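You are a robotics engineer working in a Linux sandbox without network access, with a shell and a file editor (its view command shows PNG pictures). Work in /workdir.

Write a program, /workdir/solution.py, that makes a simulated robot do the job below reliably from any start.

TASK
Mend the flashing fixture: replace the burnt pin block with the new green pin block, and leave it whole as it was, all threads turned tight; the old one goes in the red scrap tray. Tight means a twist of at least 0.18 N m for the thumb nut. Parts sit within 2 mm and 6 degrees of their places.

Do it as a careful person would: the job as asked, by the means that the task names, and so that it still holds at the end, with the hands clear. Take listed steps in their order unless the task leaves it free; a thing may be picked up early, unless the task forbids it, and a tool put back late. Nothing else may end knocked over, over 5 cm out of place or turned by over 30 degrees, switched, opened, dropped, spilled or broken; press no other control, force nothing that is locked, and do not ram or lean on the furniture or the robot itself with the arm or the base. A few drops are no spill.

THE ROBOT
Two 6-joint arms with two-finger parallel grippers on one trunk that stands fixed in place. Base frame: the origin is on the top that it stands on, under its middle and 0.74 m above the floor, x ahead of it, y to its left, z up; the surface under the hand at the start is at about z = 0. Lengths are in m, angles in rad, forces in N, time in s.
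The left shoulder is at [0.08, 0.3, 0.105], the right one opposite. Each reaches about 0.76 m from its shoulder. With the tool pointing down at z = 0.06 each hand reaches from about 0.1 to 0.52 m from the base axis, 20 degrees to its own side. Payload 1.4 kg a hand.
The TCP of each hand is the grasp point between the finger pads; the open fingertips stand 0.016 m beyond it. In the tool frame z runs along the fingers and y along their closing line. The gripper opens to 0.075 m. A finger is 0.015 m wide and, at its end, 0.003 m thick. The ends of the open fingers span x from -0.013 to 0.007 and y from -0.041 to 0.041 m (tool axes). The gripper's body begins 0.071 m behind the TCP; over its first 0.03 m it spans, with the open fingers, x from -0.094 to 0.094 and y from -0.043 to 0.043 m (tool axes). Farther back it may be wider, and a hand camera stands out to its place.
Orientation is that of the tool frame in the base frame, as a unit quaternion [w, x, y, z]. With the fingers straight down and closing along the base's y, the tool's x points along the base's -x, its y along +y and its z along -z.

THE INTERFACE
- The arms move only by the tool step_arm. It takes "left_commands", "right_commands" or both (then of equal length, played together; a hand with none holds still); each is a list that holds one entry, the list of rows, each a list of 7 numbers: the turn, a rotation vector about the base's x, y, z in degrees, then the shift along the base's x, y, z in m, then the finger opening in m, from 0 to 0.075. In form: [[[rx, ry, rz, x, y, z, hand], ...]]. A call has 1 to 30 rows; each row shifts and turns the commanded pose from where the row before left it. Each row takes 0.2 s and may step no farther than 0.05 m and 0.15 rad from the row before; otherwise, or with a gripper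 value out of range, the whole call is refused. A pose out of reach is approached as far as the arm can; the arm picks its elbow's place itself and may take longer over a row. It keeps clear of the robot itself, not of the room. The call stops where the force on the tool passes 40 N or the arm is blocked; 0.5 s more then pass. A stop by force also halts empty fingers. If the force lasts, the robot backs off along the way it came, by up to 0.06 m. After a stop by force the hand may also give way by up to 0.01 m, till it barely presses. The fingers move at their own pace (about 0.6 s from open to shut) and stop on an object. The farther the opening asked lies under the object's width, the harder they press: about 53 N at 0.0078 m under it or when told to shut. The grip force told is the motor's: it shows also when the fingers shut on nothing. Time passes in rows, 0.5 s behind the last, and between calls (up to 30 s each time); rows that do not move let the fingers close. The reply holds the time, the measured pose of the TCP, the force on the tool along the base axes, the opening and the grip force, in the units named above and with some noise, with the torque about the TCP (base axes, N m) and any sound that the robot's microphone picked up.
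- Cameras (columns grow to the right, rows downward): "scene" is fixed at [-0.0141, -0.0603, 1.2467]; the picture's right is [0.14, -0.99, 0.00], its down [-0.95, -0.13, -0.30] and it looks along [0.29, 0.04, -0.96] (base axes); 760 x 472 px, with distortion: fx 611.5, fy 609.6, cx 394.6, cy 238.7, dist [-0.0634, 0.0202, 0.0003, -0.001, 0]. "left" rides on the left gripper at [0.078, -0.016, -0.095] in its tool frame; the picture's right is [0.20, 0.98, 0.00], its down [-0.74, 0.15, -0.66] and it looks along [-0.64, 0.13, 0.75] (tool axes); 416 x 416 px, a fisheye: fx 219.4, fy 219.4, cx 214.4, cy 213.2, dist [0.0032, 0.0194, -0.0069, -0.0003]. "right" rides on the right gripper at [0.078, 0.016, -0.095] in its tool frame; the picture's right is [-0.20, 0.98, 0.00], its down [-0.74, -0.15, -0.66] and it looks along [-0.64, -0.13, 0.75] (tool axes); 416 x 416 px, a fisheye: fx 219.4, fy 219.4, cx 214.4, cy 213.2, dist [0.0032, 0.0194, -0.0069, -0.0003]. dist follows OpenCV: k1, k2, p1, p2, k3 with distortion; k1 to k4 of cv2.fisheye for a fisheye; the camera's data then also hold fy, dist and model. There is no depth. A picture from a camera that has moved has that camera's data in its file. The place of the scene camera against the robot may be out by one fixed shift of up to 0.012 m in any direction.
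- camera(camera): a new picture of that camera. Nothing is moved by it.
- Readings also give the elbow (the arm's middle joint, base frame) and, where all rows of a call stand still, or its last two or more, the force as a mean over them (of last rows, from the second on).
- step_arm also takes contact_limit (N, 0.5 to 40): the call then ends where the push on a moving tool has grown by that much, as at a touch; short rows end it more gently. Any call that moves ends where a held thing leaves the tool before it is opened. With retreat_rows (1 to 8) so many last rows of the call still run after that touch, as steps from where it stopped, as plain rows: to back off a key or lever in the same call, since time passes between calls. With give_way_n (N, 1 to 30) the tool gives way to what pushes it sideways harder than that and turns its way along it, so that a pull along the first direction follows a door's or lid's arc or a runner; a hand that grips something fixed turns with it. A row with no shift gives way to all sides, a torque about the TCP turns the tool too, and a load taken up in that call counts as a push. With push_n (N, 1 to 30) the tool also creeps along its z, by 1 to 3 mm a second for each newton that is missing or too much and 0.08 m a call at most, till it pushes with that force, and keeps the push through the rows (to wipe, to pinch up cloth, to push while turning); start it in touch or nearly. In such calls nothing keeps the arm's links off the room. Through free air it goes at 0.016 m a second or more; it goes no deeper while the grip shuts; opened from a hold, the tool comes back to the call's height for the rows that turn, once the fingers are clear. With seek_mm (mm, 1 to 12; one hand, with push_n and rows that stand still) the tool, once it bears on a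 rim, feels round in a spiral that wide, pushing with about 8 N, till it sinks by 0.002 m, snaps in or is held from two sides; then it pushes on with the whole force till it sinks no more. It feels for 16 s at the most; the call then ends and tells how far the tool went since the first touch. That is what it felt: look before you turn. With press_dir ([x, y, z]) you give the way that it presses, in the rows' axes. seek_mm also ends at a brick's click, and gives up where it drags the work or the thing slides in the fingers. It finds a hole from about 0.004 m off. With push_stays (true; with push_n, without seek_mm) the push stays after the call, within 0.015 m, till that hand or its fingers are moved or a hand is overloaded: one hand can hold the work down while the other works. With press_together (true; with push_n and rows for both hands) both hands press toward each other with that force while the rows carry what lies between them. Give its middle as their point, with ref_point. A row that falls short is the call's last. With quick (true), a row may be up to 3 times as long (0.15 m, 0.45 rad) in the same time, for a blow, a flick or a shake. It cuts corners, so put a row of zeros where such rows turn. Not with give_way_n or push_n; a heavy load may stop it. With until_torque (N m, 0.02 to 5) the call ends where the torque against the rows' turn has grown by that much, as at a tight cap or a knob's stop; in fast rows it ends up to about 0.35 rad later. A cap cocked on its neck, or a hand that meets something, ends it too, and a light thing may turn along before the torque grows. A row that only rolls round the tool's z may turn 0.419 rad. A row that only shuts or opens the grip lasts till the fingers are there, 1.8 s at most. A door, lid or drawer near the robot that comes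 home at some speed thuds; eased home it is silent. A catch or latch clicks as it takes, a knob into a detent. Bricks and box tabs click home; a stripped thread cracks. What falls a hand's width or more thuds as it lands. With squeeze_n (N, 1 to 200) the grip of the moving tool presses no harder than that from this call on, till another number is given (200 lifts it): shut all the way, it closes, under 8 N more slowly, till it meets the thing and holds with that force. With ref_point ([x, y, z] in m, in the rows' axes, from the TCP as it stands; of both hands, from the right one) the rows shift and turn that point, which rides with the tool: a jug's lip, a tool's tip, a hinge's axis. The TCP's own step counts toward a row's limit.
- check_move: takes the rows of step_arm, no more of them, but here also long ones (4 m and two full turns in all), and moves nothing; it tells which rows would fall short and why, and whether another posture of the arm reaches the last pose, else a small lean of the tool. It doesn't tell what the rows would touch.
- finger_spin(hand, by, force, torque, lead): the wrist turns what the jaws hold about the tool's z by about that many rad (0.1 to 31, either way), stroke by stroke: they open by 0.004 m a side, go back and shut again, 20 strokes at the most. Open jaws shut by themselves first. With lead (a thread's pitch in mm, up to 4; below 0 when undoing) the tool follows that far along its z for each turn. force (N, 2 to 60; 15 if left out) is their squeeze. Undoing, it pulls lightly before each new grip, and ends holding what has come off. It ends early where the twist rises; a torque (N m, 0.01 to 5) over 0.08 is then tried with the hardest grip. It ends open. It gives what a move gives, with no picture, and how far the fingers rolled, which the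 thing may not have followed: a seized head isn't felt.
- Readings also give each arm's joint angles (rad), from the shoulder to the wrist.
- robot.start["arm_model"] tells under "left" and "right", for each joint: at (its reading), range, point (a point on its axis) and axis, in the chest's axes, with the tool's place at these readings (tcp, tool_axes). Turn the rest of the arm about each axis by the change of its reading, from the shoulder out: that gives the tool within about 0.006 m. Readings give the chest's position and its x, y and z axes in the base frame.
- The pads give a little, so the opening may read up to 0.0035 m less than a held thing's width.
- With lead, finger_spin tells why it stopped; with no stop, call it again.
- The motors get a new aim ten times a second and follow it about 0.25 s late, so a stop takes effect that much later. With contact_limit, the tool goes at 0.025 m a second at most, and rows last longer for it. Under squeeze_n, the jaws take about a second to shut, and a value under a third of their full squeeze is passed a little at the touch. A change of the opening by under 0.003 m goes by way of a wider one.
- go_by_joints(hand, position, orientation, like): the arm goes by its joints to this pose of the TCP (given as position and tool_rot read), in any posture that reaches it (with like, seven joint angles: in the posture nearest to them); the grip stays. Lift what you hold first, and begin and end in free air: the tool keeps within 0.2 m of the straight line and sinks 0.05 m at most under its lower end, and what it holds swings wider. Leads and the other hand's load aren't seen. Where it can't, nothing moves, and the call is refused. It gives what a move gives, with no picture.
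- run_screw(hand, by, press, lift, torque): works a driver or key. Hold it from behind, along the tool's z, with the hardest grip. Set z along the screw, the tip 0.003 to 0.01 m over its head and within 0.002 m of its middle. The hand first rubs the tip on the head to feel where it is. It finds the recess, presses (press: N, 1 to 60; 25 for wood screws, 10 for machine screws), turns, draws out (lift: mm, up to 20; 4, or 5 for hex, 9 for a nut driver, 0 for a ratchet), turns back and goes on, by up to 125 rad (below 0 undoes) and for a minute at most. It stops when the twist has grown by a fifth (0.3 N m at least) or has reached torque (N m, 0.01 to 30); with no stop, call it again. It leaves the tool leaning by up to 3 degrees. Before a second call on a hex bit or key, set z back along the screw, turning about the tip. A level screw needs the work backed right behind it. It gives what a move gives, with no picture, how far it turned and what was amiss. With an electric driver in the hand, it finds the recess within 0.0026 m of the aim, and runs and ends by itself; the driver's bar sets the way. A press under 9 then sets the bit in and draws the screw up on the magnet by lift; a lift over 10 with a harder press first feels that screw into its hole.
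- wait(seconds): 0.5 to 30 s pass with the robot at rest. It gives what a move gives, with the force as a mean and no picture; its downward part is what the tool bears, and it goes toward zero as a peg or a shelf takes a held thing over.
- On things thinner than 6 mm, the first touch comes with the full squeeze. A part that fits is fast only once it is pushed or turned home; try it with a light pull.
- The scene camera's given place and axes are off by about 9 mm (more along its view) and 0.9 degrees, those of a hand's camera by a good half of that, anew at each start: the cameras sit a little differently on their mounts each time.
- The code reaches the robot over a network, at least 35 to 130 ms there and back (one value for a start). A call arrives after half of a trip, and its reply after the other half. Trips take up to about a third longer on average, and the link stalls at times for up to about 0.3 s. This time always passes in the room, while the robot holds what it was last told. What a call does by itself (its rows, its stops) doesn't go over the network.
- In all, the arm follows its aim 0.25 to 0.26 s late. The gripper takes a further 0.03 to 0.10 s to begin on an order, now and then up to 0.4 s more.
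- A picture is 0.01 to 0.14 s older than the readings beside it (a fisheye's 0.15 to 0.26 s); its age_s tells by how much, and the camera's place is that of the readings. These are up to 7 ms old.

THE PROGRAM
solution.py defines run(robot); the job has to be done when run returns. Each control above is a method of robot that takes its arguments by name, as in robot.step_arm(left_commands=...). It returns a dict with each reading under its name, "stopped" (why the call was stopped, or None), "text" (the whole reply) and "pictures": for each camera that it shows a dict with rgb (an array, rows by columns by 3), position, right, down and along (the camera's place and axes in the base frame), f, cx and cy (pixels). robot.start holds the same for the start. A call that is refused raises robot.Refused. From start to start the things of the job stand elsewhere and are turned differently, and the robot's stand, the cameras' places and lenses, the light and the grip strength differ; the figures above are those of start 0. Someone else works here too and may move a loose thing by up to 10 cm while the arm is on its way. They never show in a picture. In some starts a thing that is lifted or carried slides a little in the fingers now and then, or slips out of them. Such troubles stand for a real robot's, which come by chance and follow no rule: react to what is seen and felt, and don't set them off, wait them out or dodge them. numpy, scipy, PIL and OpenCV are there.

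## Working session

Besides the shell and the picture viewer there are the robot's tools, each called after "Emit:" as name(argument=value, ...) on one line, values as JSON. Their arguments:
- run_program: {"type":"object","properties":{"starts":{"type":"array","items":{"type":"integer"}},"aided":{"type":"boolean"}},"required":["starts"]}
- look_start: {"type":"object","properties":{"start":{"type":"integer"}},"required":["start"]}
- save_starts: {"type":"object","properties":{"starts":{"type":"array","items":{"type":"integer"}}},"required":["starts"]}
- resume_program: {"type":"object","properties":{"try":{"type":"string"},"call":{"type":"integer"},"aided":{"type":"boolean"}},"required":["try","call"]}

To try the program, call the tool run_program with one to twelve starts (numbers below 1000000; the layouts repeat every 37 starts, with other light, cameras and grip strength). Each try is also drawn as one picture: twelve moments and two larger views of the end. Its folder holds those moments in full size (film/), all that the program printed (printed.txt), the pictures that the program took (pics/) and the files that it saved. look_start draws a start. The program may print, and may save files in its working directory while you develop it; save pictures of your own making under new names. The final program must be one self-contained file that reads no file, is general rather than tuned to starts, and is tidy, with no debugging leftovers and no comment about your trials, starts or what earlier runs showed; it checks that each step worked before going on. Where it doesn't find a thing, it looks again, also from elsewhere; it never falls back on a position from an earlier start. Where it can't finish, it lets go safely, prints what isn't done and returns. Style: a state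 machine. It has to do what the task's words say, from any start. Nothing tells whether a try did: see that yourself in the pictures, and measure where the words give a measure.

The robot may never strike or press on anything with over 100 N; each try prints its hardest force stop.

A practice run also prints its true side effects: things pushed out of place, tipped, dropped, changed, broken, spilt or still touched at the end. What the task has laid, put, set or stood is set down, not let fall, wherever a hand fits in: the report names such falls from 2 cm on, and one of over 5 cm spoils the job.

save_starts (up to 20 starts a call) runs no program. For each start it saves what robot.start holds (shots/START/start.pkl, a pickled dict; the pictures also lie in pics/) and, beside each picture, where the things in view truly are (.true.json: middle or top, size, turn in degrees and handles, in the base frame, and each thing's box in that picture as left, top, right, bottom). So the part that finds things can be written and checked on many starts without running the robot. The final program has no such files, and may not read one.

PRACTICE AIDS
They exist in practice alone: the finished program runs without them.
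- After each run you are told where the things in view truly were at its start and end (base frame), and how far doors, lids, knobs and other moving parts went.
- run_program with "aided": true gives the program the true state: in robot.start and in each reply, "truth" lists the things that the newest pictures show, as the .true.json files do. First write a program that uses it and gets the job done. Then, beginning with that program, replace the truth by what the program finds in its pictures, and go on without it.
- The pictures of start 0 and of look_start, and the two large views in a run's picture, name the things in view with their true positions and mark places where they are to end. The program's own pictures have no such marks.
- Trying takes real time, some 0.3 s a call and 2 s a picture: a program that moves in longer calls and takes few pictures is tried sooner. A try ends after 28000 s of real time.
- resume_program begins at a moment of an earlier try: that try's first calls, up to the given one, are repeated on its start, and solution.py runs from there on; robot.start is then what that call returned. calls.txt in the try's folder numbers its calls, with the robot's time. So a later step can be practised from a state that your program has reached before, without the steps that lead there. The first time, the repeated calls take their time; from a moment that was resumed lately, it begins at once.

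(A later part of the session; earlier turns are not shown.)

```bash
cd /workdir; cat dev/src/g_job.py
```

```text
# ---------------------------------------------------------------- the job

class Job:
    """The state machine. Each state does one step, checks it and returns the next state."""

    # Places to look from: x and y from the fixture, the height and the turn. y and turn are the left arm's.
    VIEWS = [(-0.06, 0.11, 0.125, -30), (0.02, 0.05, 0.125, 0), (0.0, 0.03, 0.12, -80)]
    MORE_VIEWS = [(0.04, 0.18, 0.14, 0), (-0.1, 0.2, 0.14, -30), (-0.1, 0.02, 0.14, -90), (0.03, 0.26, 0.14, 60)]
    PATIENCE = 10  # troubles with one part before giving up
    REPEATS = 30  # of one state with one part before giving up
    SWING = 100 * DEG  # of the wrist, to either side
    TIGHT = 0.35  # N m as read, the wrist's friction included

    def __init__(self, robot):
        self.link, self.bench = Link(robot), Bench()
        self.arms = [Arm(self.link, "left"), Arm(self.link, "right")]
        self.planner = Planner(self.bench, self.arms)
        self.arm = self.arms[0]  # the one at work; the other waits at home
        self.part = self.grip = None
        self.troubles, self.visits = Counter(), Counter()

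    def run(self):
        state = self.begin
        while state:
            state = self.advance(state)

    def advance(self, state):
        self.visits[state.__name__, self.part] += 1
        try:
            following = state()
        except Trouble as trouble:
            print(f"{state.__name__}, {self.part.name if self.part else 'bench'}: {trouble}")
            self.troubles[self.part] += 1
            if state in (self.pick, self.grasp):
                self.planner.failures[self.part, self.arm, self.grip.kind] += 1
            if state == self.park and self.arm.load and self.part.spot is not None:
                self.planner.bad_spots.append(self.part.spot)
            following = self.recover
        stuck = self.troubles[self.part] >= self.PATIENCE or max(self.visits.values()) >= self.REPEATS
        return self.give_up if stuck and following else following

    # What the states share

    def use(self, arm):
        if arm is not self.arm:
            self.travel(self.arm.home)
            self.arm = arm

    def travel(self, goal):
        self.arm.move(*self.planner.route(self.arm, goal))

    def rise(self, height):
        """Go straight up, gently."""
        tool = self.arm.tool()
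        self.arm.move(*self.arm.path(tool, raised(tool, height))[1:], pace=0.008)

    def view(self, arm, x, y, z, turn):
        self.use(arm)
        self.travel(self.bench.base.frame @ tool_at((x, y * arm.side, z), turn * arm.side * DEG))

    def look(self):
        """A picture from the working hand; it also tells where the hand and its load truly are."""
        arm, marks = self.arm, self.bench.landmarks()
        picture = arm.look()
        if arm.load and not arm.find_hold(picture):
            print(f"the {arm.load.name} does not show clearly in the fingers")
        picture.carried = arm.carried()
        picture.oriented = arm.take_bearings(picture, [(mark.shape, mark.frame) for mark in marks],
                                             self.bench.things(*marks) + picture.carried).good
        picture.carried = arm.carried()
        return picture

    def sight(self, part):
        """Look at a part that the hand is near; tells whether both are placed."""
        picture = self.look()
        if part.seated:
            return picture.oriented
        if not self.bench.locate(picture, part):
            return False
        if not self.bench.on_fixture(part.frame):
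            self.arm.take_bearings(picture, [(part.shape, part.frame)], self.bench.things(part))
        return True

    def line_up(self, goal):
        """Bring the tool onto the frame that goal() gives, by looking and correcting."""
        for _ in range(4):
            self.arm.settle(goal())
            oriented = self.look().oriented
            error = gap(goal(), self.arm.tool())
            if oriented and norm(error[:2]) < 0.0009 and abs(error[2]) < 0.0015 and abs(error[5]) < 0.6 * DEG:
                return
        if not oriented:
            raise Trouble("the fixture does not show")

    def hunt(self, thing):
        """Look for a thing from all round, first with the hand at work."""
        arms = [self.arm] if self.arm.load else sorted(self.arms, key=lambda arm: arm is not self.arm)
        for views in (self.VIEWS, self.MORE_VIEWS):
            for arm in arms:
                for view in views:
                    self.view(arm, *view)
                    if self.bench.locate(self.look(), thing):
                        return
        raise Trouble(f"the {thing.name} was not found")

    def nut_height(self, nut):
        """Look how high the nut sits on its stud; where it does not show, the height reckoned from its turns."""
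        picture = self.look()
        quality, frame = self.bench.fit(picture, nut, nut.frame, spread(0.3, 0.3, 3, 0.5, 0.5, 0.1))
        return frame[2, 3] if quality > 0.6 and picture.oriented else nut.frame[2, 3]

    def on_nut(self, nut, turn):
        """The tool frame for gripping the nut with the wrist turned by so much."""
        place = nut.frame[:3, 3] + nut.grips[0].tool[:3, 3]
        return tool_at(place, self.arm.chain.bearing(place) + turn)

    def wind_up(self, nut, turn):
        """Bring the open fingers round the nut with the wrist turned by so much."""
        arm, tool = self.arm, self.on_nut(nut, turn)
        arm.opening = nut.grips[0].opening
        if norm(gap(tool, arm.tool())[:3]) > 0.01:
            self.travel(raised(tool, 0.025))
            self.look()
            arm.trim()
            arm.move(*arm.path(arm.tool(), tool)[1:], pace=0.008)
            if not self.look().oriented:
                raise Trouble("the fixture does not show")
        else:
            arm.roll(tool_at(tool[:3, 3], arm.chain.heading(arm.tool())), tool)
        arm.settle(arm.path(arm.tool(), tool)[-1], 0.002)

    def stroke(self, nut, sense, squeeze):
        """Turn the nut by one swing of the wrist, down the thread if sense is 1 and up if it is -1."""
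        arm, start = self.arm, self.on_nut(nut, sense * self.SWING)
        self.wind_up(nut, sense * self.SWING)
        nut.frame = raised(nut.frame, -sense * self.SWING / np.pi * nut.PITCH)
        arm.opening = 0.0
        arm.roll(start, self.on_nut(nut, -sense * self.SWING), squeeze_n=squeeze)
        if abs(arm.read("opening") - nut.WIDTH) > 0.004:
            raise Trouble("the fingers have lost it")

    def feel(self, tool, height):
        """Touch the level that lies this far under the fingertips' place, and go up from there."""
        arm, level = self.arm, raised(tool, -height)
        arm.lower(raised(level, -0.005), level[2, 3] + 0.0025)
        touched = arm.tool()[2, 3]
        if touched > level[2, 3] + 0.006:
            raise Trouble("the hand meets something on the way down")
        if height <= 0.002:
            return arm.move(arm.sink_to(touched + 0.001))
        spare = 0.0019
        for _ in range(4):
            arm.settle(raised(tool, touched - level[2, 3] + spare))
            arm.loosen()
            excess = arm.tool()[2, 3] - touched - height - 0.0013
            if abs(excess) < 0.0009:
                return
            spare -= excess / 2

    def lift(self):
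        """Draw the part that the fingers are shut on clear; tells whether it came. If not, they let go."""
        arm, part, grip, tool = self.arm, self.part, self.grip, self.arm.tool()
        step = gap(inv(tool) @ part.frame, inv(grip.tool)) * [1, 0, 1, 0, 1, 0]
        arm.take(part, grip, moved(inv(grip.tool), step))
        seated, part.seated = part.seated, False
        if not arm.draw(raised(tool, self.bench.headroom(part, part.frame))):
            arm.move(tool, pace=0.008)
            part.seated = seated and part in self.bench.nuts
            arm.open(grip.opening)
            return False
        self.bench.vacate(part)
        self.planner.failures.clear()
        self.look()
        if part.lie != UPRIGHT and not grip.makeshift:
            arm.take(part, grip._replace(makeshift=True), arm.hold @ part.tip(grip))
        return True

    def set_down(self, frame):
        """Lower the load onto this frame, which lies just below, and let go."""
        arm, part = self.arm, self.arm.load
        tool = frame @ inv(arm.hold)
        if not arm.lower(raised(tool, -0.01), tool[2, 3] + 0.004):
            raise Trouble("it met nothing to rest on")
        if arm.tool()[2, 3] > tool[2, 3] + 0.007:
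            raise Trouble("it met something on the way down")
        part.frame = levelled(arm.tool() @ arm.hold, frame[2, 3])
        arm.release()
        self.rise(0.04)

    # States

    def begin(self):
        """Find the fixture in the scene camera's picture or, failing that, from the hands."""
        bench, picture = self.bench, Picture(self.link.shot("scene"))
        others = [(arm, y) for y in (0.15, 0.05) for arm in self.arms]
        while not bench.find_fixture(picture):
            if not others:
                raise Trouble("the fixture was not found")
            arm, y = others.pop(0)
            self.use(arm)
            self.travel(tool_at((0.3, y * arm.side, 0.14), 0))
            picture = arm.look()
        for thing in (bench.tray, bench.new):
            thing.frame = bench.discover(picture, thing)
        return self.survey

    def survey(self):
        """Look round with both hands for the tray, the green block and room for the parts."""
        bench = self.bench
        for arm in self.arms:
            mounted = False
            for view in self.VIEWS:
                self.view(arm, *view)
                mounted = mounted or arm.find_mount()
                picture = self.look()
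                if picture.oriented:
                    for thing in (bench.tray, bench.new):
                        if thing.frame is None or norm(thing.frame[:2, 3] - picture.camera[:2, 3]) < 0.15:
                            bench.locate(picture, thing)
                    bench.note_mat(picture)
            if not mounted:
                raise Trouble(f"the {arm.hand} fingers do not show clearly")
        return self.allot

    def allot(self):
        """Keep the handiest room on the mat for the parts that are hardest to place."""
        for thing in (self.bench.tray, self.bench.new):
            if thing.frame is None:
                self.hunt(thing)
        for part in (self.bench.plate, self.bench.bridge, self.bench.board):
            hold = self.planner.choose_hold(part, False)
            part.spot = self.planner.choose_spot(hold.arm, hold.grip, part)
        return self.choose

    def choose(self):
        """Pick the next part to work on, and the arm for it."""
        bench, due = self.bench, self.bench.due()
        if not due:
            return self.inspect
        part = self.part = due[0]
        if part in bench.nuts and part.seated:
            self.use(self.planner.spinner(part))
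            return self.screw if bench.scrapped else self.unscrew
        _, arm, self.grip = self.planner.choose_hold(part, bench.scrapped or part is bench.old)
        self.use(arm)
        return self.pick

    def unscrew(self):
        """Turn the nut till it has climbed to the end of its thread, and lift it off."""
        nut = self.part
        nut.tight = False
        self.stroke(nut, -1, nut.squeeze)
        while nut.frame[2, 3] < nut.seat[2, 3]:
            self.stroke(nut, -1, nut.squeeze)
        nut.frame = self.bench.seat_of(nut)
        self.grip = nut.grips[0]._replace(tool=inv(nut.frame) @ self.on_nut(nut, self.SWING))
        if self.lift():
            return self.deliver
        nut.frame = levelled(nut.frame, min(self.nut_height(nut) + 0.001, nut.seat[2, 3]))
        return self.unscrew

    def pick(self):
        """Bring the open fingers down round the part."""
        arm, part, grip, bench = self.arm, self.part, self.grip, self.bench
        planned, lie, nested = part.frame, part.lie, part is bench.board and bench.at_seat(part, part.frame)
        arm.opening = grip.width + arm.SPARE if nested else grip.opening
        self.travel(raised(planned @ grip.tool, 0.045))
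        if not self.sight(part):
            part.misses.append(planned[:3, 3])
            self.planner.failures[part, arm, grip.kind] += 0.4
            return self.find
        change = gap(part.frame, planned)
        if norm(change[:3]) > 0.015 or abs(change[5]) > 10 * DEG or part.lie != lie:
            return self.choose
        if part is bench.new and not bench.label_read:
            raise Trouble("its label does not show from this side")
        # For a low grip the height is felt out: on the board's own disc in the nest, else on the mat.
        tips = grip.kind.place[2]
        ledge = BOARD_DISC if nested else 0.0 if tips < 0.004 and part.frame[2, 3] == 0 else None
        for height in (part.top - tips + 0.006, 0.0 if ledge is None else 0.002):
            arm.move(*arm.path(arm.tool(), raised(part.frame @ grip.tool, height))[1:], pace=0.008)
            if not self.sight(part) or part.lie != lie:
                raise Trouble("it does not show under the hand")
            arm.settle(raised(part.frame @ grip.tool, height))
        if ledge is not None:
            self.feel(part.frame @ grip.tool, tips - ledge)
        return self.grasp

    def grasp(self):
        """Shut the fingers, a little higher if they catch on something wider, and lift the part."""
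        arm, part, wide = self.arm, self.part, self.arm.opening
        for _ in range(3):
            excess = arm.shut(part.squeeze) - self.grip.width
            if -0.004 < excess < 0.002:
                break
            arm.open(wide)
            if excess < 0:
                raise Trouble("the fingers have missed it")
            arm.settle(raised(arm.tool(), 0.0015))
        else:
            raise Trouble("the fingers do not get to its sides")
        if self.lift():
            return self.deliver
        if part in self.bench.nuts and self.bench.at_seat(part, part.frame):
            part.frame, part.seated = self.bench.seat_of(part), True
        raise Trouble("it does not come away")

    def deliver(self):
        """Decide where the load goes."""
        arm, part = self.arm, self.part
        if not self.bench.scrapped and part is not self.bench.old:
            return self.park
        if self.planner.choose_goal(arm, arm.present_grip(), part) is None:
            return self.park
        return self.discard if part is self.bench.old else self.seat

    def park(self):
        """Put the load down on bare mat."""
        arm, part, bench = self.arm, self.part, self.bench
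        part.spot = self.planner.choose_spot(arm, arm.present_grip(), part)
        self.travel(raised(part.spot, 0.035) @ inv(arm.hold))
        bench.note_strays(self.look())
        if not bench.is_free(part, part.spot):
            raise Trouble("the spot is taken")
        arm.move(*arm.path(arm.tool(), raised(part.spot, 0.008) @ inv(arm.hold))[1:], pace=0.008)
        self.set_down(part.spot)
        part.spot = None
        return self.check

    def discard(self):
        """Put the burnt block down in the tray."""
        arm, bench = self.arm, self.bench
        for height in (0.06, 0.035):
            goal = self.planner.choose_goal(arm, arm.present_grip(), bench.old)
            if goal is None:
                return self.park
            self.travel(raised(goal, height) @ inv(arm.hold))
            if not bench.locate(self.look(), bench.tray):
                self.hunt(bench.tray)
                return self.deliver
        goal = flat_pose(*bench.tray.frame[:2, 3], bench.TRAY_FLOOR, yaw_of(goal))
        if norm(gap(goal, arm.tool() @ arm.hold)[:2]) > 0.012:
            raise Trouble("the tray has moved")
        arm.move(*arm.path(arm.tool(), raised(goal, 0.008) @ inv(arm.hold))[1:], pace=0.008)
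        self.set_down(goal)
        return self.check

    def seat(self):
        """Put the load in its place in the fixture, and see that it is all the way down."""
        arm, part, bench = self.arm, self.part, self.bench
        goal = self.planner.choose_goal(arm, arm.present_grip(), part)
        if goal is None:
            return self.park
        over = raised(goal, part.entry + 0.004 - goal[2, 3])
        self.travel(raised(over, 0.012) @ inv(arm.hold))
        self.look()
        self.line_up(lambda: over @ inv(arm.hold))
        for attempt in range(3):
            tool = goal @ inv(arm.hold)
            if attempt:
                arm.jiggle(tool)
            arm.lower(raised(tool, -0.008), tool[2, 3] + 0.002, most=7)
            self.look()
            off = gap(arm.tool() @ arm.hold, goal)
            if norm(off[:2]) > 0.0016 + 0.0003 * self.troubles[part]:
                break
            if part in bench.nuts and off[2] < -0.004:
                part.lay(OVERTURNED)
                arm.take(part, arm.grip._replace(makeshift=True), arm.hold @ pose(UP * 0.004))
                raise Trouble("it finds no thread, so it is upside down")
            if off[2] < 0.002:
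                arm.release()
                part.frame = bench.seat_of(part)
                return self.verify
        raise Trouble(f"it stays {norm(off[:3]):.4f} m from its place")

    def verify(self):
        """See that the part has stayed in its seat; from two sides unless the studs hold it."""
        arm, part = self.arm, self.part
        self.rise(0.03)
        place = np.r_[part.frame[:2, 3], max(arm.tool()[2, 3], 0.1)]
        bearing = arm.chain.bearing(place)
        turn = wrap(arm.chain.heading(arm.tool()) - bearing)
        pictures, needed = [], 1 if part.entry == STUD_TOP else 2
        for swing in (0, 100, 10, 90):
            if swing:
                self.travel(tool_at(place, bearing + turn - np.copysign(swing * DEG, turn)))
            pictures.append(self.look())
            if len(pictures) >= needed and self.bench.shows_seated(pictures[-needed:], part):
                part.seated = True
                return self.choose
        raise Trouble("it does not sit in its place")

    def check(self):
        """See how the part that has left the fingers lies."""
        return self.choose if self.sight(self.part) else self.find

    def screw(self):
        """Run the nut down with a light grip, which slips before it could do harm."""
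        nut = self.part
        while nut.frame[2, 3] > nut.HOME + 0.0003:
            self.stroke(nut, 1, 12)
        return self.tighten

    def tighten(self):
        """Turn the nut in small steps till it takes the torque, and see that it is down."""
        nut, arm = self.part, self.arm
        for _ in range(4):
            self.wind_up(nut, self.SWING)
            nut.frame = levelled(nut.frame, max(self.nut_height(nut) - 0.0005, nut.HOME))
            if nut.frame[2, 3] > nut.HOME + 0.002:
                return self.screw
            if abs(arm.shut(60) - nut.WIDTH) > 0.004:
                raise Trouble("the fingers have missed it")
            turn, step = self.SWING, 6 * DEG
            while turn > -self.SWING:
                turn -= step
                arm.move(arm.reachable(self.on_nut(nut, turn)))
                torque = arm.read("ft_torque")[2]
                if torque > self.TIGHT:
                    arm.open(nut.grips[0].opening)
                    nut.frame, nut.tight = levelled(nut.frame, nut.HOME), True
                    self.rise(0.02)
                    return self.choose
                step = (5 if torque > 0.13 else 16) * DEG
        raise Trouble("it does not come tight")

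    def find(self):
        """Look for a part that is not where it was."""
        self.hunt(self.part)
        return self.choose

    def inspect(self):
        """Look over the finished work."""
        bench = self.bench
        self.part = bench.old
        self.hunt(bench.tray)
        if not bench.locate(self.look(), bench.old):
            self.hunt(bench.old)
        return self.choose if bench.due() else self.finish

    def recover(self):
        """Get clear of the work, and go on from how things stand."""
        arm, part = self.arm, self.part
        if not arm.load:
            arm.let_go()
        if arm.tool()[2, 3] < 0.11:
            self.rise(0.025)
        if part is None:
            return self.begin if self.bench.base.frame is None else self.survey
        if arm.load:
            return self.deliver
        return self.choose if part.seated else self.check

    def give_up(self):
        """Put down what is held, draw back and tell what is left to do."""
        arm, bench = self.arm, self.bench
        with suppress(Trouble):
            if arm.load:
                self.park()
        with suppress(Trouble):
            if arm.load:
                arm.lower(arm.sink_to(FINGER_REACH), arm.tool()[2, 3])
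        with suppress(Trouble):
            arm.let_go()
            self.travel(arm.home)
        left = [f"the {part.name} is not {'in the tray' if part is bench.old else 'in its place'}"
                for part in (bench.old, bench.new, *bench.stack)
                if not (bench.scrapped if part is bench.old else part.seated)]
        left += [f"the {nut.name} is not tight" for nut in bench.nuts if not nut.tight]
        print("Not done:", "; ".join(left) or "the last check")

    def finish(self):
        """Take the hand clear of the work."""
        self.travel(self.arm.home)
        print("Done: the green pin block is fitted, both nuts are tight and the burnt block is in the tray.")


def run(robot):
    Job(robot).run()
```

```bash
cd /workdir; cat dev/src/c_pictures.py
```

```text
# ---------------------------------------------------------------- pictures

# Hue angle, its tolerance and the least saturation, in white-balanced log colour.
HUES = {"blue": (140, 45, 0.12), "tan": (-75, 35, 0.2), "brass": (-70, 35, 0.2),
        "tape": (-78, 30, 0.4), "brown": (-60, 40, 0.15), "red": (-5, 35, 0.35), "green": (-150, 35, 0.3)}
CELL = 0.002
BENCH_CELLS = np.stack(np.meshgrid(np.arange(0.06, 0.56, CELL), np.arange(-0.44, 0.44, CELL), [0.0],
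                                   indexing="ij"), -1)[:, :, 0]


class Picture:
    """One picture with its lens, balanced on the grey of the bench mat."""

    def __init__(self, shot):
        self.rgb = np.asarray(shot["rgb"])
        self.size = np.array(self.rgb.shape[1::-1])
        self.focal = np.array([shot["f"], shot.get("fy", shot["f"])])
        self.centre = np.array([shot["cx"], shot["cy"]])
        self.dist = np.array(shot.get("dist", np.zeros(5)), float)
        self.fisheye = shot.get("model") == "fisheye"
        self.told = pose(shot["position"],
                         squared_up(np.column_stack([shot["right"], shot["down"], shot["along"]])))
        self.camera = self.told
        self.pixels = np.stack(np.meshgrid(*map(np.arange, self.size)), -1)
        self.clear = ((self.pixels > 1) & (self.pixels < self.size - 2)).all(-1)
        if self.fisheye:
            self.clear &= norm(self.pixels - self.centre) < 1.04 * self.focal[0]
        self.image = self.rgb.astype(np.float32) / self.mat_colour().astype(np.float32)
        logs = np.log(cv2.GaussianBlur(self.image, (0, 0), 0.7) + 0.06)
        self.chroma = logs[..., [0, 2]] - logs[..., 1:2]
        self.maps = {}
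        self.carried = []  # the load in the fingers, as (shape, frame)
        self.oriented = False  # whether the camera's place was checked on the fixture

    def mat_colour(self):
        pixels = self.pixels[::4, ::4][self.clear[::4, ::4]]
        spots = self.on_plane(pixels, 0.0)
        colours = cv2.blur(self.rgb, (3, 3))[pixels[:, 1], pixels[:, 0]] + 1.0
        keep = ((spots[:, 0] > 0) & (spots[:, 0] < 0.43) & (np.abs(spots[:, 1]) < 0.45)
                & (colours.min(1) > 45) & (colours.max(1) < 245))
        colours = colours[keep] if keep.sum() > 50 else colours
        chroma = np.log(colours[:, [0, 2]] / colours[:, 1:2])
        mode = np.median(chroma, 0)
        for width in (0.2, 0.1, 0.05):
            weights = np.exp(-0.5 * (norm(chroma - mode) / width) ** 2) + 1e-9
            mode = np.average(chroma, 0, weights)
        return np.average(colours[:, 1], 0, weights) * np.exp([mode[0], 0, mode[1]])

    def project(self, points):
        """Pixels of points given in the camera's frame."""
        x, y, z, k = points[..., 0], points[..., 1], points[..., 2], self.dist
        if self.fisheye:
            radius = np.hypot(x, y) + 1e-12
            angle = np.minimum(np.arctan2(radius, z), 1.5)
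            q = angle * angle
            gain = angle * (1 + q * (k[0] + q * (k[1] + q * (k[2] + q * k[3])))) / radius
            return np.stack([x * gain, y * gain], -1) * self.focal + self.centre
        x, y = x / z, y / z
        q = x * x + y * y
        gain = 1 + q * (k[0] + q * (k[1] + q * k[4]))
        return np.stack([x * gain + 2 * k[2] * x * y + k[3] * (q + 2 * x * x),
                         y * gain + 2 * k[3] * x * y + k[2] * (q + 2 * y * y)], -1) * self.focal + self.centre

    def where(self, points):
        """Pixels of points given on the bench."""
        return self.project(apply(inv(self.camera), points))

    def on_plane(self, pixels, z):
        """Where the rays through these pixels meet the level plane at height z."""
        aim = goal = (pixels - self.centre) / self.focal
        for _ in range(6):
            angle = norm(aim)[..., None]
            rays = np.concatenate([unit(aim) * np.sin(angle), np.cos(angle)] if self.fisheye
                                  else [aim, np.ones_like(angle)], -1)
            aim = aim + goal - (self.project(rays) - self.centre) / self.focal
        rays = rays @ self.camera[:3, :3].T
        return self.camera[:3, 3] + rays * (z - self.camera[2, 3]) / np.minimum(rays[..., 2:], -1e-3)

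    def mask_hand(self, mount, opening):
        """Leave out the pixels that the hand covers."""
        covered = np.zeros(self.clear.shape, np.uint8)
        for side in (-1, 1):
            pixels = self.project(apply(inv(mount), finger_edges(FINGER[:, 0], opening, side)))
            for k in range(len(FINGER) - 1):
                corners = np.round(pixels[:, k:k + 2].reshape(-1, 2)).astype(np.int32)
                cv2.fillConvexPoly(covered, cv2.convexHull(corners), 1)
        body = [[FINGER_NEAR, y, -0.058] for y in np.linspace(-0.2, 0.2, 21)]
        line = self.project(apply(inv(mount), body))
        line = np.vstack([line, [[2000, 2000], [-2000, 2000]]])
        cv2.fillPoly(covered, [np.round(line).astype(np.int32)], 1)
        self.clear &= cv2.dilate(covered, np.ones((3, 3))) == 0

    def hue(self, name):
        """How surely each pixel has this colour, from 0 to 1."""
        if name not in self.maps:
            if name == "white":
                least = self.image.min(2)
                sure = (np.clip((least / (cv2.GaussianBlur(least, (0, 0), 15) + 0.02) - 1.05) / 0.25, 0, 1)
                        * np.clip(2 - norm(self.chroma) / 0.15, 0, 1))
            elif name == "not blue":
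                sure = 1 - self.hue("blue")
            else:
                middle, tolerance, least = HUES[name]
                off = np.abs(wrap(np.arctan2(self.chroma[..., 1], self.chroma[..., 0]) / DEG - middle, 360))
                sure = np.clip((tolerance - off) / 15 + 0.5, 0, 1) * np.clip(norm(self.chroma) / least - 0.5, 0, 1)
            if name == "brass":
                sure = np.maximum(sure, np.clip((self.rgb[..., :2].min(-1) - 225.0) / 20, 0, 1))
            self.maps[name] = sure.astype(np.float32)
        return self.maps[name]

    def sees(self, pixels):
        index = np.clip(np.round(pixels), 0, self.size - 1).astype(int)
        return self.clear[index[..., 1], index[..., 0]]


def sample(image, pixels):
    pixels = np.clip(pixels, -1, 5000).astype(np.float32)
    return cv2.remap(image, pixels[..., 0], pixels[..., 1], cv2.INTER_LINEAR, borderMode=cv2.BORDER_REPLICATE)


def hidden(eye, points, parts, skip=None):
    """Which points lie behind one of the parts, given as (shape, frame)."""
    result = np.zeros(len(points), bool)
    for shape, frame in parts:
        back = inv(frame)
        for solid in shape:
            if solid is not skip:
                result |= solid.hides(apply(back, eye), apply(back, points), 0.0008)
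    return result


def outline(eye, parts, others=()):
    """Edge points of the parts that can be seen from eye, with their colours."""
    found = []
    for index, (shape, frame) in enumerate(parts):
        rest = list(parts[:index]) + list(parts[index + 1:]) + list(others)
        for solid in shape:
            if solid.hue:
                points, along, out, rim = solid.edges(apply(inv(frame), eye))
                points = apply(frame, points)
                ahead = points + unit(eye - points) * 0.003
                keep = ~(hidden(eye, ahead, rest) | hidden(eye, ahead, [(shape, frame)], solid))
                found.append((points[keep], along[keep] @ frame[:3, :3].T, out[keep] @ frame[:3, :3].T,
                              rim[keep], np.full(keep.sum(), solid.hue)))
    return [np.concatenate(column) for column in zip(*found)]


def across(picture, frame, points, along, out):
    """Pixels of edge points, and their outward normals in the picture."""
    pixels = picture.project(apply(frame, points))
    tangent = picture.project(apply(frame, points + along * 1e-4)) - pixels
    normals = unit(tangent[:, ::-1] * [-1, 1])
    outward = picture.project(apply(frame, points + out * 1e-4)) - pixels
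    return pixels, normals * np.where((normals * outward).sum(1) < 0, -1, 1)[:, None]


def best_peaks(offsets, slope, merit, reach):
    """The best peak of each profile of slopes, to a fraction of a pixel, and its score."""
    middle = slope[:, 6:-6]
    score = merit * (middle >= slope[:, 5:-7]) * (middle > slope[:, 7:-5]) * (middle > 0.02)
    score = score * np.minimum(middle / 0.15, 1) * np.exp(-0.5 * (offsets[6:-6] / reach) ** 2)
    rows, best = np.arange(len(score)), score.argmax(1)
    a, b, c = (slope[rows, best + k] for k in (5, 6, 7))
    fraction = np.clip(0.25 * (a - c) / np.minimum(a - 2 * b + c, -1e-9), -0.5, 0.5)
    return offsets[best + 6] + fraction, score[rows, best]


def find_edges(picture, pixels, normals, rim, hues, reach):
    """How far along its normal each edge really lies, and how well it shows."""
    offsets = np.arange(-reach - 3, reach + 3.01, 0.5)
    lines = pixels[:, None] + offsets[:, None] * normals[:, None]
    change = gaussian_filter1d(sample(picture.image, lines), 1.2, axis=1, order=1) * 2
    light = change.mean(2)
    slope = np.sqrt(light ** 2 + 3 * ((change - light[..., None]) ** 2).mean(2))
    own = np.zeros(slope.shape)
    for hue in set(hues):
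        own[hues == hue] = sample(picture.hue(hue), lines[hues == hue])
    inside, outside = (own[:, 2:-10] + own[:, 3:-9]) / 2, (own[:, 10:-2] + own[:, 9:-3]) / 2
    merit = (0.1 + inside) * np.where(rim[:, None], 1.15 - outside, 0.5 * (0.15 + outside))
    return best_peaks(offsets, slope, merit * picture.sees(lines[:, 2:-10]) * picture.sees(lines[:, 10:-2]), reach)


def adjust(picture, place, step, prior, points, normals, goal, score, reach):
    """Robust least squares on the step that brings the points onto their edges."""
    def errors(x):
        return (picture.project(apply(place(x), points)) * normals).sum(1) - goal

    error = errors(step)
    slopes = np.column_stack([(errors(step + 1e-5 * axis) - error) / 1e-5 for axis in np.eye(6)])
    stiffness = np.linalg.inv(prior)
    for width in reach * np.array([1, 0.6, 0.4, 0.3, 0.25, 0.25]):
        weights = np.minimum(3 * score, 1) / (1 + (error / width) ** 2) ** 2 / (0.5 * reach ** 2)
        information = slopes.T @ (slopes * weights[:, None]) + stiffness
        step = step - np.linalg.solve(information, slopes.T @ (weights * error) + stiffness @ step)
        error = errors(step)
    return step, np.linalg.inv(information), (np.abs(error) < 1) & (score > 0.05)


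class Fit:
    """The step, within the prior, that lays the parts' edges on those of the picture.

    place(step) is the parts' frame in the camera's. quality is the share of the outline in
    view that was met, count the number of its points.
    """

    def __init__(self, picture, place, prior, parts, others=(), step=None, reaches=(6, 4, 3, 2, 2)):
        self.step = np.zeros(6) if step is None else step
        self.covariance, self.quality, self.count = prior, 0.0, 0
        for reach in reaches:
            frame = place(self.step)
            points, along, out, rim, hues = outline(inv(frame)[:3, 3], parts, others)
            pixels, normals = across(picture, frame, points, along, out)
            keep = (picture.sees(pixels + 2 * normals) & picture.sees(pixels - 2 * normals) & (rim | (reach <= 3)))
            points, pixels, normals, rim, hues = (x[keep] for x in (points, pixels, normals, rim, hues))
            if rim.sum() < 10:
                self.quality, self.count = 0.0, 0
                return
            shift, score = find_edges(picture, pixels, normals, rim, hues, reach)
            self.step, self.covariance, met = adjust(picture, place, self.step, prior, points, normals,
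                                                     (pixels * normals).sum(1) + shift, score, reach)
            self.quality, self.count = met[rim].mean(), int(rim.sum())
        self.pixels, self.met = picture.project(apply(place(self.step), points)), met


def best_fit(picture, place, prior, parts, others, guess):
    """The fit from the expected place or, if that is poor, the best of several; guess() gives a step."""
    fit = Fit(picture, place, prior, parts, others)
    if fit.quality < 0.8:
        fit = max(fit, Fit(picture, place, prior, parts, others, guess()), key=lambda f: f.quality)
    if 0.3 < fit.quality < 0.88:
        nudges = 0.002 * np.vstack([np.eye(6)[:2], -np.eye(6)[:2]])
        fit = max(fit, *(Fit(picture, place, prior, parts, others, fit.step + nudge, (2, 2, 2)) for nudge in nudges),
                  key=lambda f: f.quality)
    return fit


def search(picture, frame, parts, reach, yaws, others=(), grain=0.002):
    """The place near frame, on its level, where the parts' colours fit best: score and frame."""
    ticks = np.arange(-reach, reach + 1e-6, grain)
    shifts = np.array([[x, y, 0] for x in ticks for y in ticks])
    eye, best = picture.camera[:3, 3], (-1.0, frame)
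    for yaw in yaws:
        turned = moved(frame, np.r_[0, 0, 0, UP * yaw])
        points, _, out, rim, hues = outline(eye, [(shape, turned @ at) for shape, at in parts], others)
        total, count = np.zeros(len(shifts)), np.zeros(len(shifts))
        for hue in set(hues[rim]):
            pick = np.flatnonzero(rim & (hues == hue))[::max(1, rim.sum() // 60)]
            inner, outer = (picture.where(points[pick] + side * 1.2 * grain * out[pick] + shifts[:, None])
                            for side in (-1, 1))
            seen = picture.sees(inner) & picture.sees(outer)
            total += (seen * (sample(picture.hue(hue), inner) - sample(picture.hue(hue), outer))).sum(1)
            count += (0.25 + 0.75 * seen).sum(1)
        scores = total / np.maximum(count, 1)
        if scores.max() > best[0]:
            best = (scores.max(), pose(shifts[scores.argmax()]) @ turned)
    return best


def blobs(picture, hue, z, least, most, others=()):
    """Middles of the patches of this colour over the bench whose area (m²) lies in the range."""
    cells = BENCH_CELLS + UP * z
    pixels = picture.where(cells)
    patch = (sample(picture.hue(hue), pixels) > 0.5) & picture.sees(pixels)
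    patch[patch] = ~hidden(picture.camera[:3, 3], cells[patch], others)
    patch = cv2.morphologyEx(patch.astype(np.uint8), cv2.MORPH_OPEN, np.ones((2, 2)))
    _, _, stats, middles = cv2.connectedComponentsWithStats(patch)
    return [cells[0, 0] + CELL * np.array([middles[k, 1], middles[k, 0], 0])
            for k in np.argsort(-stats[:, 4]) if k and least < stats[k, 4] * CELL ** 2 < most]


def covered_cells(parts):
    """Which cells of the bench lie under the parts, given as (shape, frame)."""
    covered = np.zeros(BENCH_CELLS.shape[:2], np.uint8)
    for shape, frame in parts:
        corners = (apply(frame, shape_points(shape)) - BENCH_CELLS[0, 0])[:, 1::-1] / CELL
        cv2.fillConvexPoly(covered, cv2.convexHull(np.round(corners).astype(np.int32)), 1)
    return covered


def bare_cells(picture, others):
    """Which cells of the bench the picture shows, and which of them are bare mat."""
    eye, pixels = picture.camera[:3, 3], picture.where(BENCH_CELLS)
    seen = picture.sees(pixels) & (norm(BENCH_CELLS - eye) < 1.8 * eye[2])
    seen[seen] = ~hidden(eye, BENCH_CELLS[seen], others)
    grey = cv2.GaussianBlur(picture.image.mean(2), (0, 0), 0.7)
    thin = cv2.dilate(cv2.morphologyEx(grey, cv2.MORPH_TOPHAT, np.ones((7, 7))) / (grey + 0.1), np.ones((3, 3)))
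    light = sample(grey, pixels)
    around = cv2.medianBlur(np.clip(light * 100, 0, 255).astype(np.uint8), 21) / 100
    return seen, ((norm(sample(picture.chroma, pixels)) < 0.16) & (sample(thin, pixels) < 0.12) & (light > 0.3)
                  & (light < 1.35 * around) & (light > 0.6 * around))


def coloured_cells(picture, others):
    """Which cells of the bench show a patch of colour, well away from the parts."""
    seen = cv2.erode(bare_cells(picture, others)[0].astype(np.uint8), np.ones((7, 7)))
    coloured = norm(sample(picture.chroma, picture.where(BENCH_CELLS))) > 0.25
    return cv2.morphologyEx(seen * coloured, cv2.MORPH_OPEN, np.ones((3, 3))) > 0


def fit_mount(picture, mount, opening):
    """The camera's true place in the tool frame, from the fingers' outline; None if unclear."""
    def place(x):
        return inv(mount) @ moved(np.eye(4), x)

    heights = np.arange(0.015, -0.04, -0.002)
    points, along, out = [], [], []
    for side in (-1, 1):
        edges, beyond = finger_edges(heights, opening, side), finger_edges(heights + 1e-4, opening, side)
        for k, sign in ((0, 1), (2, -1)):
            points += list(edges[k])
            along += list(unit(beyond[k] - edges[k]))
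            out += [[0, side * sign, 0]] * len(heights)
        points += [[FINGER_NEAR, side * (opening / 2 + 0.0012), FINGER_TIP]] * 4
        along += [[0, 1, 0]] * 4
        out += [[0, 0, 1]] * 4
    points, along, out = np.array(points), np.array(along), np.array(out)
    grey, step = picture.image.mean(2), np.zeros(6)
    for reach in (30, 20, 12, 8, 5, 3, 2, 2):
        pixels, normals = across(picture, place(step), points, along, out)
        offsets = np.arange(-reach - 3, reach + 3.01, 0.5)
        lines = sample(grey, pixels[:, None] + offsets[:, None] * normals[:, None])
        slope = gaussian_filter1d(lines, 1.2, axis=1, order=1) * 2
        shift, score = best_peaks(offsets, slope, np.clip((0.8 - lines[:, 1:-11]) / 0.3, 0, 1), reach)
        step, _, met = adjust(picture, place, step, spread(6, 6, 6, 0.3, 0.3, 0.3), points, normals,
                              (pixels * normals).sum(1) + shift, score, reach)
    return inv(place(step)) if met.mean() > 0.7 else None
```

```bash
cd /workdir; cat dev/src/d_arm.py
```

```text
# ---------------------------------------------------------------- arms

class Chain:
    """Kinematics of one arm, in the base frame."""

    def __init__(self, start, hand):
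        model = start["arm_model"][hand]
        chest = pose(start["chest position"], squared_up(np.array(start["chest axes"]).T))
        used = norm(np.array(model["axis"])) > 0.5
        self.zero, self.limits = np.array(model["at"])[used], np.array(model["range"])[used]
        self.limits[2, 0] = 0.68  # with a straighter elbow the arm no longer follows its commands
        self.points = apply(chest, np.array(model["point"])[used])
        self.axes = unit(np.array(model["axis"])[used] @ chest[:3, :3].T)
        self.tool = chest @ pose(model["tcp"], squared_up(np.array(model["tool_axes"]).T))

    def forward(self, joints):
        """The tool's frame and its Jacobian."""
        frame, axes, points = np.eye(4), [], []
        for point, axis, turn in zip(self.points, self.axes, rot(self.axes * (joints - self.zero)[:, None])):
            axes.append(frame[:3, :3] @ axis)
            points.append(apply(frame, point))
            frame = frame @ pose(point - turn @ point, turn)
        frame = frame @ self.tool
        return frame, np.vstack([np.cross(axes, frame[:3, 3] - np.array(points)).T, np.array(axes).T])

    def bearing(self, position):
        way = position[:2] - self.points[0, :2]
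        return np.arctan2(way[1], way[0])

    def heading(self, tool):
        """The tool's turn about the vertical, counted so that the wrist never has to pass its stop."""
        bearing = self.bearing(tool[:3, 3])
        return bearing + wrap(yaw_of(tool[:3, :3] @ DOWN) - bearing)

    def between(self, start, goal, pace, turn):
        """Tool frames from start to goal, at most pace and turn apart."""
        ends = []
        for frame in (start, goal):
            yaw = self.heading(frame)
            ends.append(np.r_[frame[:3, 3], yaw, rotvec(frame[:3, :3] @ DOWN @ rot_z(-yaw))])
        way = ends[1] - ends[0]
        count = int(np.ceil(max(norm(way[:3]) / pace, (abs(way[3]) + norm(way[4:])) / turn, 1)))
        return [pose(x[:3], rot(x[4:]) @ rot_z(x[3]) @ DOWN) for x in np.linspace(*ends, count + 1)]

    def solve(self, tool):
        """Joint angles for this tool frame, and whether they reach it."""
        joints, bearing = self.zero.copy(), self.bearing(tool[:3, 3])
        joints[0] = bearing * self.axes[0, 2]
        joints[5] = (self.heading(tool) - bearing) * self.axes[5, 2]
        for _ in range(25):
            frame, jacobian = self.forward(joints)
            error = gap(tool, frame)
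            if np.abs(error).max() < 1e-4:
                return joints, True
            step = np.linalg.solve(jacobian.T @ jacobian + 1e-5 * np.eye(6), jacobian.T @ error)
            joints = joints + step * min(1, 0.4 / np.abs(step).max())
        return joints, False

    def slack(self, tool):
        """How far the joints stay from their stops; below zero if out of reach."""
        joints, reached = self.solve(tool)
        return min((joints - self.limits[:, 0]).min(), (self.limits[:, 1] - joints).min()) if reached else -1.0


def tool_at(position, yaw, lean=0.0):
    """A tool frame that points down, turned by yaw and leaning away from its camera by lean."""
    return pose(position, rot_z(yaw) @ rot([0, -lean, 0]) @ DOWN)


class Link:
    """The robot and its newest readings."""

    def __init__(self, robot):
        self.robot, self.reply = robot, robot.start

    def call(self, name, **arguments):
        try:
            self.reply = getattr(self.robot, name)(**arguments)
        except self.robot.Refused as refusal:
            raise Trouble(f"{name} was refused: {refusal}")
        return self.reply

    def shot(self, camera):
        return self.robot.camera(camera=camera)["pictures"][camera]


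class Arm:
    """One arm. It learns from its pictures how far the true tool lies from the readings."""

    # The error is that of six joint offsets, a fixed shift, and a part that changes as it moves.
    WANDER = spread(1.8, 1.8, 1.8, 0.5, 0.5, 0.5)
    PLAY = spread(0.6, 0.6, 0.6, 0.2, 0.2, 0.2)
    SPARE = 0.009  # the least that the fingers open beyond a thing's width

    def __init__(self, link, hand):
        start = link.robot.start
        self.link, self.hand = link, hand
        self.side = 1 if hand == "left" else -1
        self.chain = Chain(start, hand)
        self.home = self.aim = self.last_look = self.reading()
        self.opening = 0.075
        self.load = self.grip = None  # the part in the fingers, and how it was taken
        self.hold = self.first_hold = None  # its frame in the tool's, now and at first
        self.hold_seen = False
        self.mount = inv(self.reading()) @ Picture(start["pictures"][hand]).told
        self.state = np.zeros(15)
        self.doubt = np.diag(np.r_[np.array([1, 0.7, 0.7, 2.5, 2.5, 2.5]) * DEG, 0.02, 0.02, 0.003, np.zeros(6)] ** 2)
        self.doubt[9:, 9:] = self.WANDER

    def read(self, name):
        return np.array(self.link.reply[f"{self.hand}_{name}"], float)

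    def reading(self):
        return pose(self.read("position"), Rotation.from_quat(np.roll(self.read("tool_rot"), -1)).as_matrix())

    def error_map(self, reading):
        jacobian = self.chain.forward(self.chain.solve(reading)[0])[1]
        return np.hstack([jacobian, np.eye(6)[:, :3], np.eye(6)])

    def kept(self, reading):
        """How much of the error seen in the last picture still holds at this reading."""
        step = gap(reading, self.last_look)
        return np.exp(-norm(step[:3]) / 0.25 - norm(step[3:]) / 2.0)

    def error(self, reading):
        return self.error_map(reading) @ (self.state * np.repeat([1, self.kept(reading)], [9, 6]))

    def tool(self):
        """The best guess of where the tool truly is."""
        reading = self.reading()
        return moved(reading, self.error(reading))

    def reading_for(self, tool):
        reading = tool
        for _ in range(2):
            reading = moved(tool, -self.error(reading))
        return reading

    def slack(self, tool):
        return self.chain.slack(self.reading_for(tool))

    def reachable(self, tool, margin=1.5 * DEG):
        """The tool frame, leaning outward as little as is needed to reach it; None if out of reach."""
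        bearing = self.chain.bearing(tool[:3, 3])
        for lean in np.r_[0:8:1.5, 9:41:3] * DEG:
            leaning = moved(tool, np.array([0, 0, 0, np.sin(bearing), -np.cos(bearing), 0]) * lean)
            if self.slack(leaning) > margin:
                return leaning
        return None

    def clears_body(self, tool):
        """Whether the hand can come down to this frame without meeting the robot itself."""
        goal = raised(self.reading_for(tool), -0.003)
        frames = self.chain.between(self.aim, raised(goal, 0.1), 0.1, 0.4) + [goal]
        rows = self.rows([gap(after, before) for before, after in zip(frames, frames[1:])])
        return "robot's body" not in self.link.robot.check_move(**rows)["text"]

    def path(self, start, goal, turn=0.26):
        """Tool frames that it can reach, along the straight way from start to goal."""
        frames = [self.reachable(frame) for frame in self.chain.between(start, goal, 0.02, turn)]
        if any(frame is None for frame in frames[1:]):
            raise Trouble(f"the way is out of the {self.hand} arm's reach")
        return [start] + frames[1:]

    # Looking

    def find_mount(self):
        """Measure where the camera sits, from the fingers in its picture; tells whether it could."""
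        mount = fit_mount(Picture(self.link.shot(self.hand)), self.mount, float(self.read("opening")))
        if mount is not None:
            self.mount = mount
        return mount is not None

    def look(self):
        """A picture from the hand, with the camera's place as well as it is known."""
        reading, keep = self.reading(), self.kept(self.reading())
        fade = np.repeat([1, keep], [9, 6])
        self.state, self.doubt = self.state * fade, self.doubt * np.outer(fade, fade)
        self.doubt[9:, 9:] += (1 - keep ** 2) * self.WANDER + self.PLAY
        self.last_look = reading
        picture = Picture(self.link.shot(self.hand))
        picture.mask_hand(self.mount, float(self.read("opening")))
        picture.camera = self.tool() @ self.mount
        return picture

    def tool_doubt(self):
        errors = self.error_map(self.reading())
        return errors @ self.doubt @ errors.T

    def take_bearings(self, picture, parts, others=(), least=0.55):
        """Correct the tool's place by parts whose places are known."""
        tool, prior = self.tool(), self.tool_doubt()

        def place(step):
            return inv(moved(tool, step) @ self.mount)

        def guess():
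            reach, middle = np.clip(3.5 * np.sqrt(prior[0, 0] + prior[1, 1]), 0.008, 0.05), parts[0][1]
            _, seen = search(picture, middle, [(shape, inv(middle) @ at) for shape, at in parts], reach,
                             np.array([-3, 0, 3]) * DEG, others)
            return gap(middle @ inv(seen) @ tool, tool)

        fit = best_fit(picture, place, prior, parts, others, guess)
        fit.good = fit.quality >= least and fit.count >= 30
        if fit.good:
            gain = self.doubt @ self.error_map(self.reading()).T @ np.linalg.inv(prior)
            self.state = self.state + gain @ fit.step
            self.doubt = self.doubt - gain @ (prior - fit.covariance) @ gain.T
            picture.camera = self.tool() @ self.mount
        return fit

    def find_hold(self, picture):
        """Measure how the load sits in the fingers; tells whether it could.

        Depth shows poorly, so once the hold has been seen a change is put down to a slide along the fingers.
        """
        def place(step):
            return inv(self.mount) @ moved(self.first_hold, step)

        prior = spread(0.7 if self.hold_seen else 1.5, 0.4, 3, 0.5, 2.5, self.load.twist)
        parts, last = [(self.load.shape, np.eye(4))], gap(self.hold, self.first_hold)
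        fit = Fit(picture, place, prior, parts, step=last, reaches=(4, 3, 2, 2))
        if fit.quality < 0.8:
            slides = [np.array([x, 0, z, 0, pivot * DEG, 0]) for x in (-0.004, 0, 0.004)
                      for z in (0, 0.004) for pivot in (-8, 0, 8)]
            other = max((Fit(picture, place, 4 * prior, parts, step=last + slide) for slide in slides),
                        key=lambda f: f.quality)
            if other.quality > fit.quality + 0.1:
                fit = other
        if fit.quality < 0.6:
            return False
        self.hold = moved(self.first_hold, fit.step)
        if not self.hold_seen:
            self.first_hold, self.hold_seen = moved(self.first_hold, fit.step * np.eye(6)[0]), True
        return True

    def carried(self):
        """The load as a list of (shape, frame)."""
        return [(self.load.shape, self.tool() @ self.hold)] if self.load else []

    def present_grip(self):
        return self.grip._replace(tool=inv(self.hold))

    # Moving

    def call(self, name, **arguments):
        reply = self.link.call(name, **arguments)
        if self.load and self.read("opening") < self.grip.width - 0.006:
            self.load.frame, self.load, self.aim = self.tool() @ self.hold, None, self.reading()
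            raise Trouble("it slipped out of the fingers")
        return reply

    def rows(self, steps):
        return {f"{self.hand}_commands": [[[*map(float, step[3:] / DEG), *map(float, step[:3]), float(self.opening)]
                                           for step in steps]]}

    def play(self, steps, **options):
        """Run rows, given as steps; returns why they ended early, or None."""
        for first in range(0, len(steps), 30):
            reply = self.call("step_arm", **self.rows(steps[first:first + 30]), **options)
            if reply["stopped"] or "out of reach" in reply["text"]:
                self.aim = self.reading()
                return reply["stopped"] or "out of reach"
            for step in steps[first:first + 30]:
                self.aim = moved(self.aim, step)
        return None

    def steps(self, readings, pace):
        frames = [frame for a, b in zip([self.aim] + readings, readings)
                  for frame in self.chain.between(a, b, pace, min(0.13, 8 * pace))[1:]]
        return [gap(after, before) for before, after in zip([self.aim] + frames, frames)]

    def try_move(self, *tools, pace=0.025, **options):
        """Go through these true tool frames; returns why it ended early, or None."""
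        return self.play(self.steps([self.reading_for(tool) for tool in tools], pace) + [np.zeros(6)], **options)

    def move(self, *tools, **options):
        why = self.try_move(*tools, **options)
        if why:
            raise Trouble(f"the {self.hand} arm did not get through: {why}")

    def roll(self, start, end, **options):
        """Wait for the fingers to get to their opening, then turn briskly on the spot."""
        readings = [self.reading_for(frame) for frame in self.path(start, end, 0.35)[1:]]
        steps = [gap(after, before) for before, after in zip([self.aim] + readings, readings)]
        why = self.play([np.zeros(6), *steps, np.zeros(6)], quick=True, **options)
        if why:
            raise Trouble(f"the {self.hand} wrist did not get round: {why}")

    def trim(self):
        """Count the next move from where the tool has come to rest, so that its sag is made up for."""
        self.aim = self.reading()

    def settle(self, tool, within=0.0007):
        """Work the tool onto this frame against the joints' friction.

        It always arrives from above: only then does it keep its line when it goes on down.
        """
        goal = self.reading_for(tool)
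        if norm(gap(goal, self.aim)[:3]) > 0.003:
            self.move(tool, pace=0.004)
        for gain in (1, 0.6, 0.6, 0.6):
            error = gap(goal, self.reading())
            if norm(error[:3] * [1, 1, 0.6]) < within and norm(error[3:5]) < DEG and abs(error[5]) < 0.5 * DEG:
                break
            if norm(error[:3]) > 0.012:
                raise Trouble(f"the {self.hand} hand is held off its place")
            self.aim = moved(goal, -gain * error)
            self.move(*self.path(tool, raised(tool, 0.007))[1:], tool, pace=0.003)
        self.aim = goal

    def lower(self, tool, expected, most=13):
        """Go down towards this frame till the tool bears on something; tells whether it does.

        Friction can pass for a touch, so one above the expected height must take a push of most.
        """
        limit, goal = 4, self.reading_for(tool)
        for _ in range(12):
            before = self.tool()[2, 3]
            why = self.try_move(tool, pace=0.002, contact_limit=limit)
            if why == "out of reach":
                raise Trouble(f"the {self.hand} arm cannot reach down there")
            if not why:
                return False
            self.aim = raised(goal, self.aim[2, 3] - goal[2, 3])
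            if before - self.tool()[2, 3] < 0.0007:
                if before < expected or limit >= most:
                    break
                limit += 3
        return True

    def jiggle(self, tool):
        """Ease off and come down again, swaying about this frame's line so that the load finds its opening."""
        start, frames = raised(tool, self.tool()[2, 3] + 0.003 - tool[2, 3]), []
        for k in range(28):
            sway, way = 0.0022 * np.sin(k * np.pi / 3), 0.26 * k
            frames.append(moved(start, np.array([sway * np.cos(way), sway * np.sin(way), -0.0002 * k,
                                                 0, 0, np.sin(0.7 * k) * DEG])))
        self.move(*frames, raised(start, -0.0056))

    def draw(self, tool):
        """Pull the load up to this frame; tells whether it came."""
        for _ in range(6):
            before = self.tool()[2, 3]
            why = self.try_move(*self.path(self.tool(), tool)[1:], pace=0.004, contact_limit=14)
            if not why or self.tool()[2, 3] - before < 0.001:
                break
        return tool[2, 3] - self.tool()[2, 3] < 0.008

    def sink_to(self, z):
        """The tool frame straight under the present one, at this height."""
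        tool = self.tool()
        return raised(tool, z - tool[2, 3])

    def open(self, opening):
        self.load, self.opening = None, min(opening, 0.075)
        self.play([np.zeros(6)] * 3)

    def let_go(self):
        """Open the fingers wide enough to be clear of whatever is between them."""
        self.open(self.opening or max(float(self.read("opening")) + self.SPARE, 0.035))

    def loosen(self):
        """Work the fingers: that frees the joints, and the hand sinks to where it will be when they shut."""
        for change in (-0.008, 0.008):
            self.open(self.opening + change)

    def shut(self, squeeze):
        """Shut the fingers; returns the opening at which they stop."""
        self.opening = 0.0
        self.play([np.zeros(6)] * 6, squeeze_n=squeeze)
        return float(self.read("opening"))

    def take(self, part, grip, hold):
        self.load, self.grip, self.hold, self.first_hold, self.hold_seen = part, grip, hold, hold, False

    def release(self):
        """Take the push off the load, and let go of it."""
        self.play([np.r_[0.0012 * UP, 0, 0, 0]])
        self.open(self.grip.width + self.SPARE)
```

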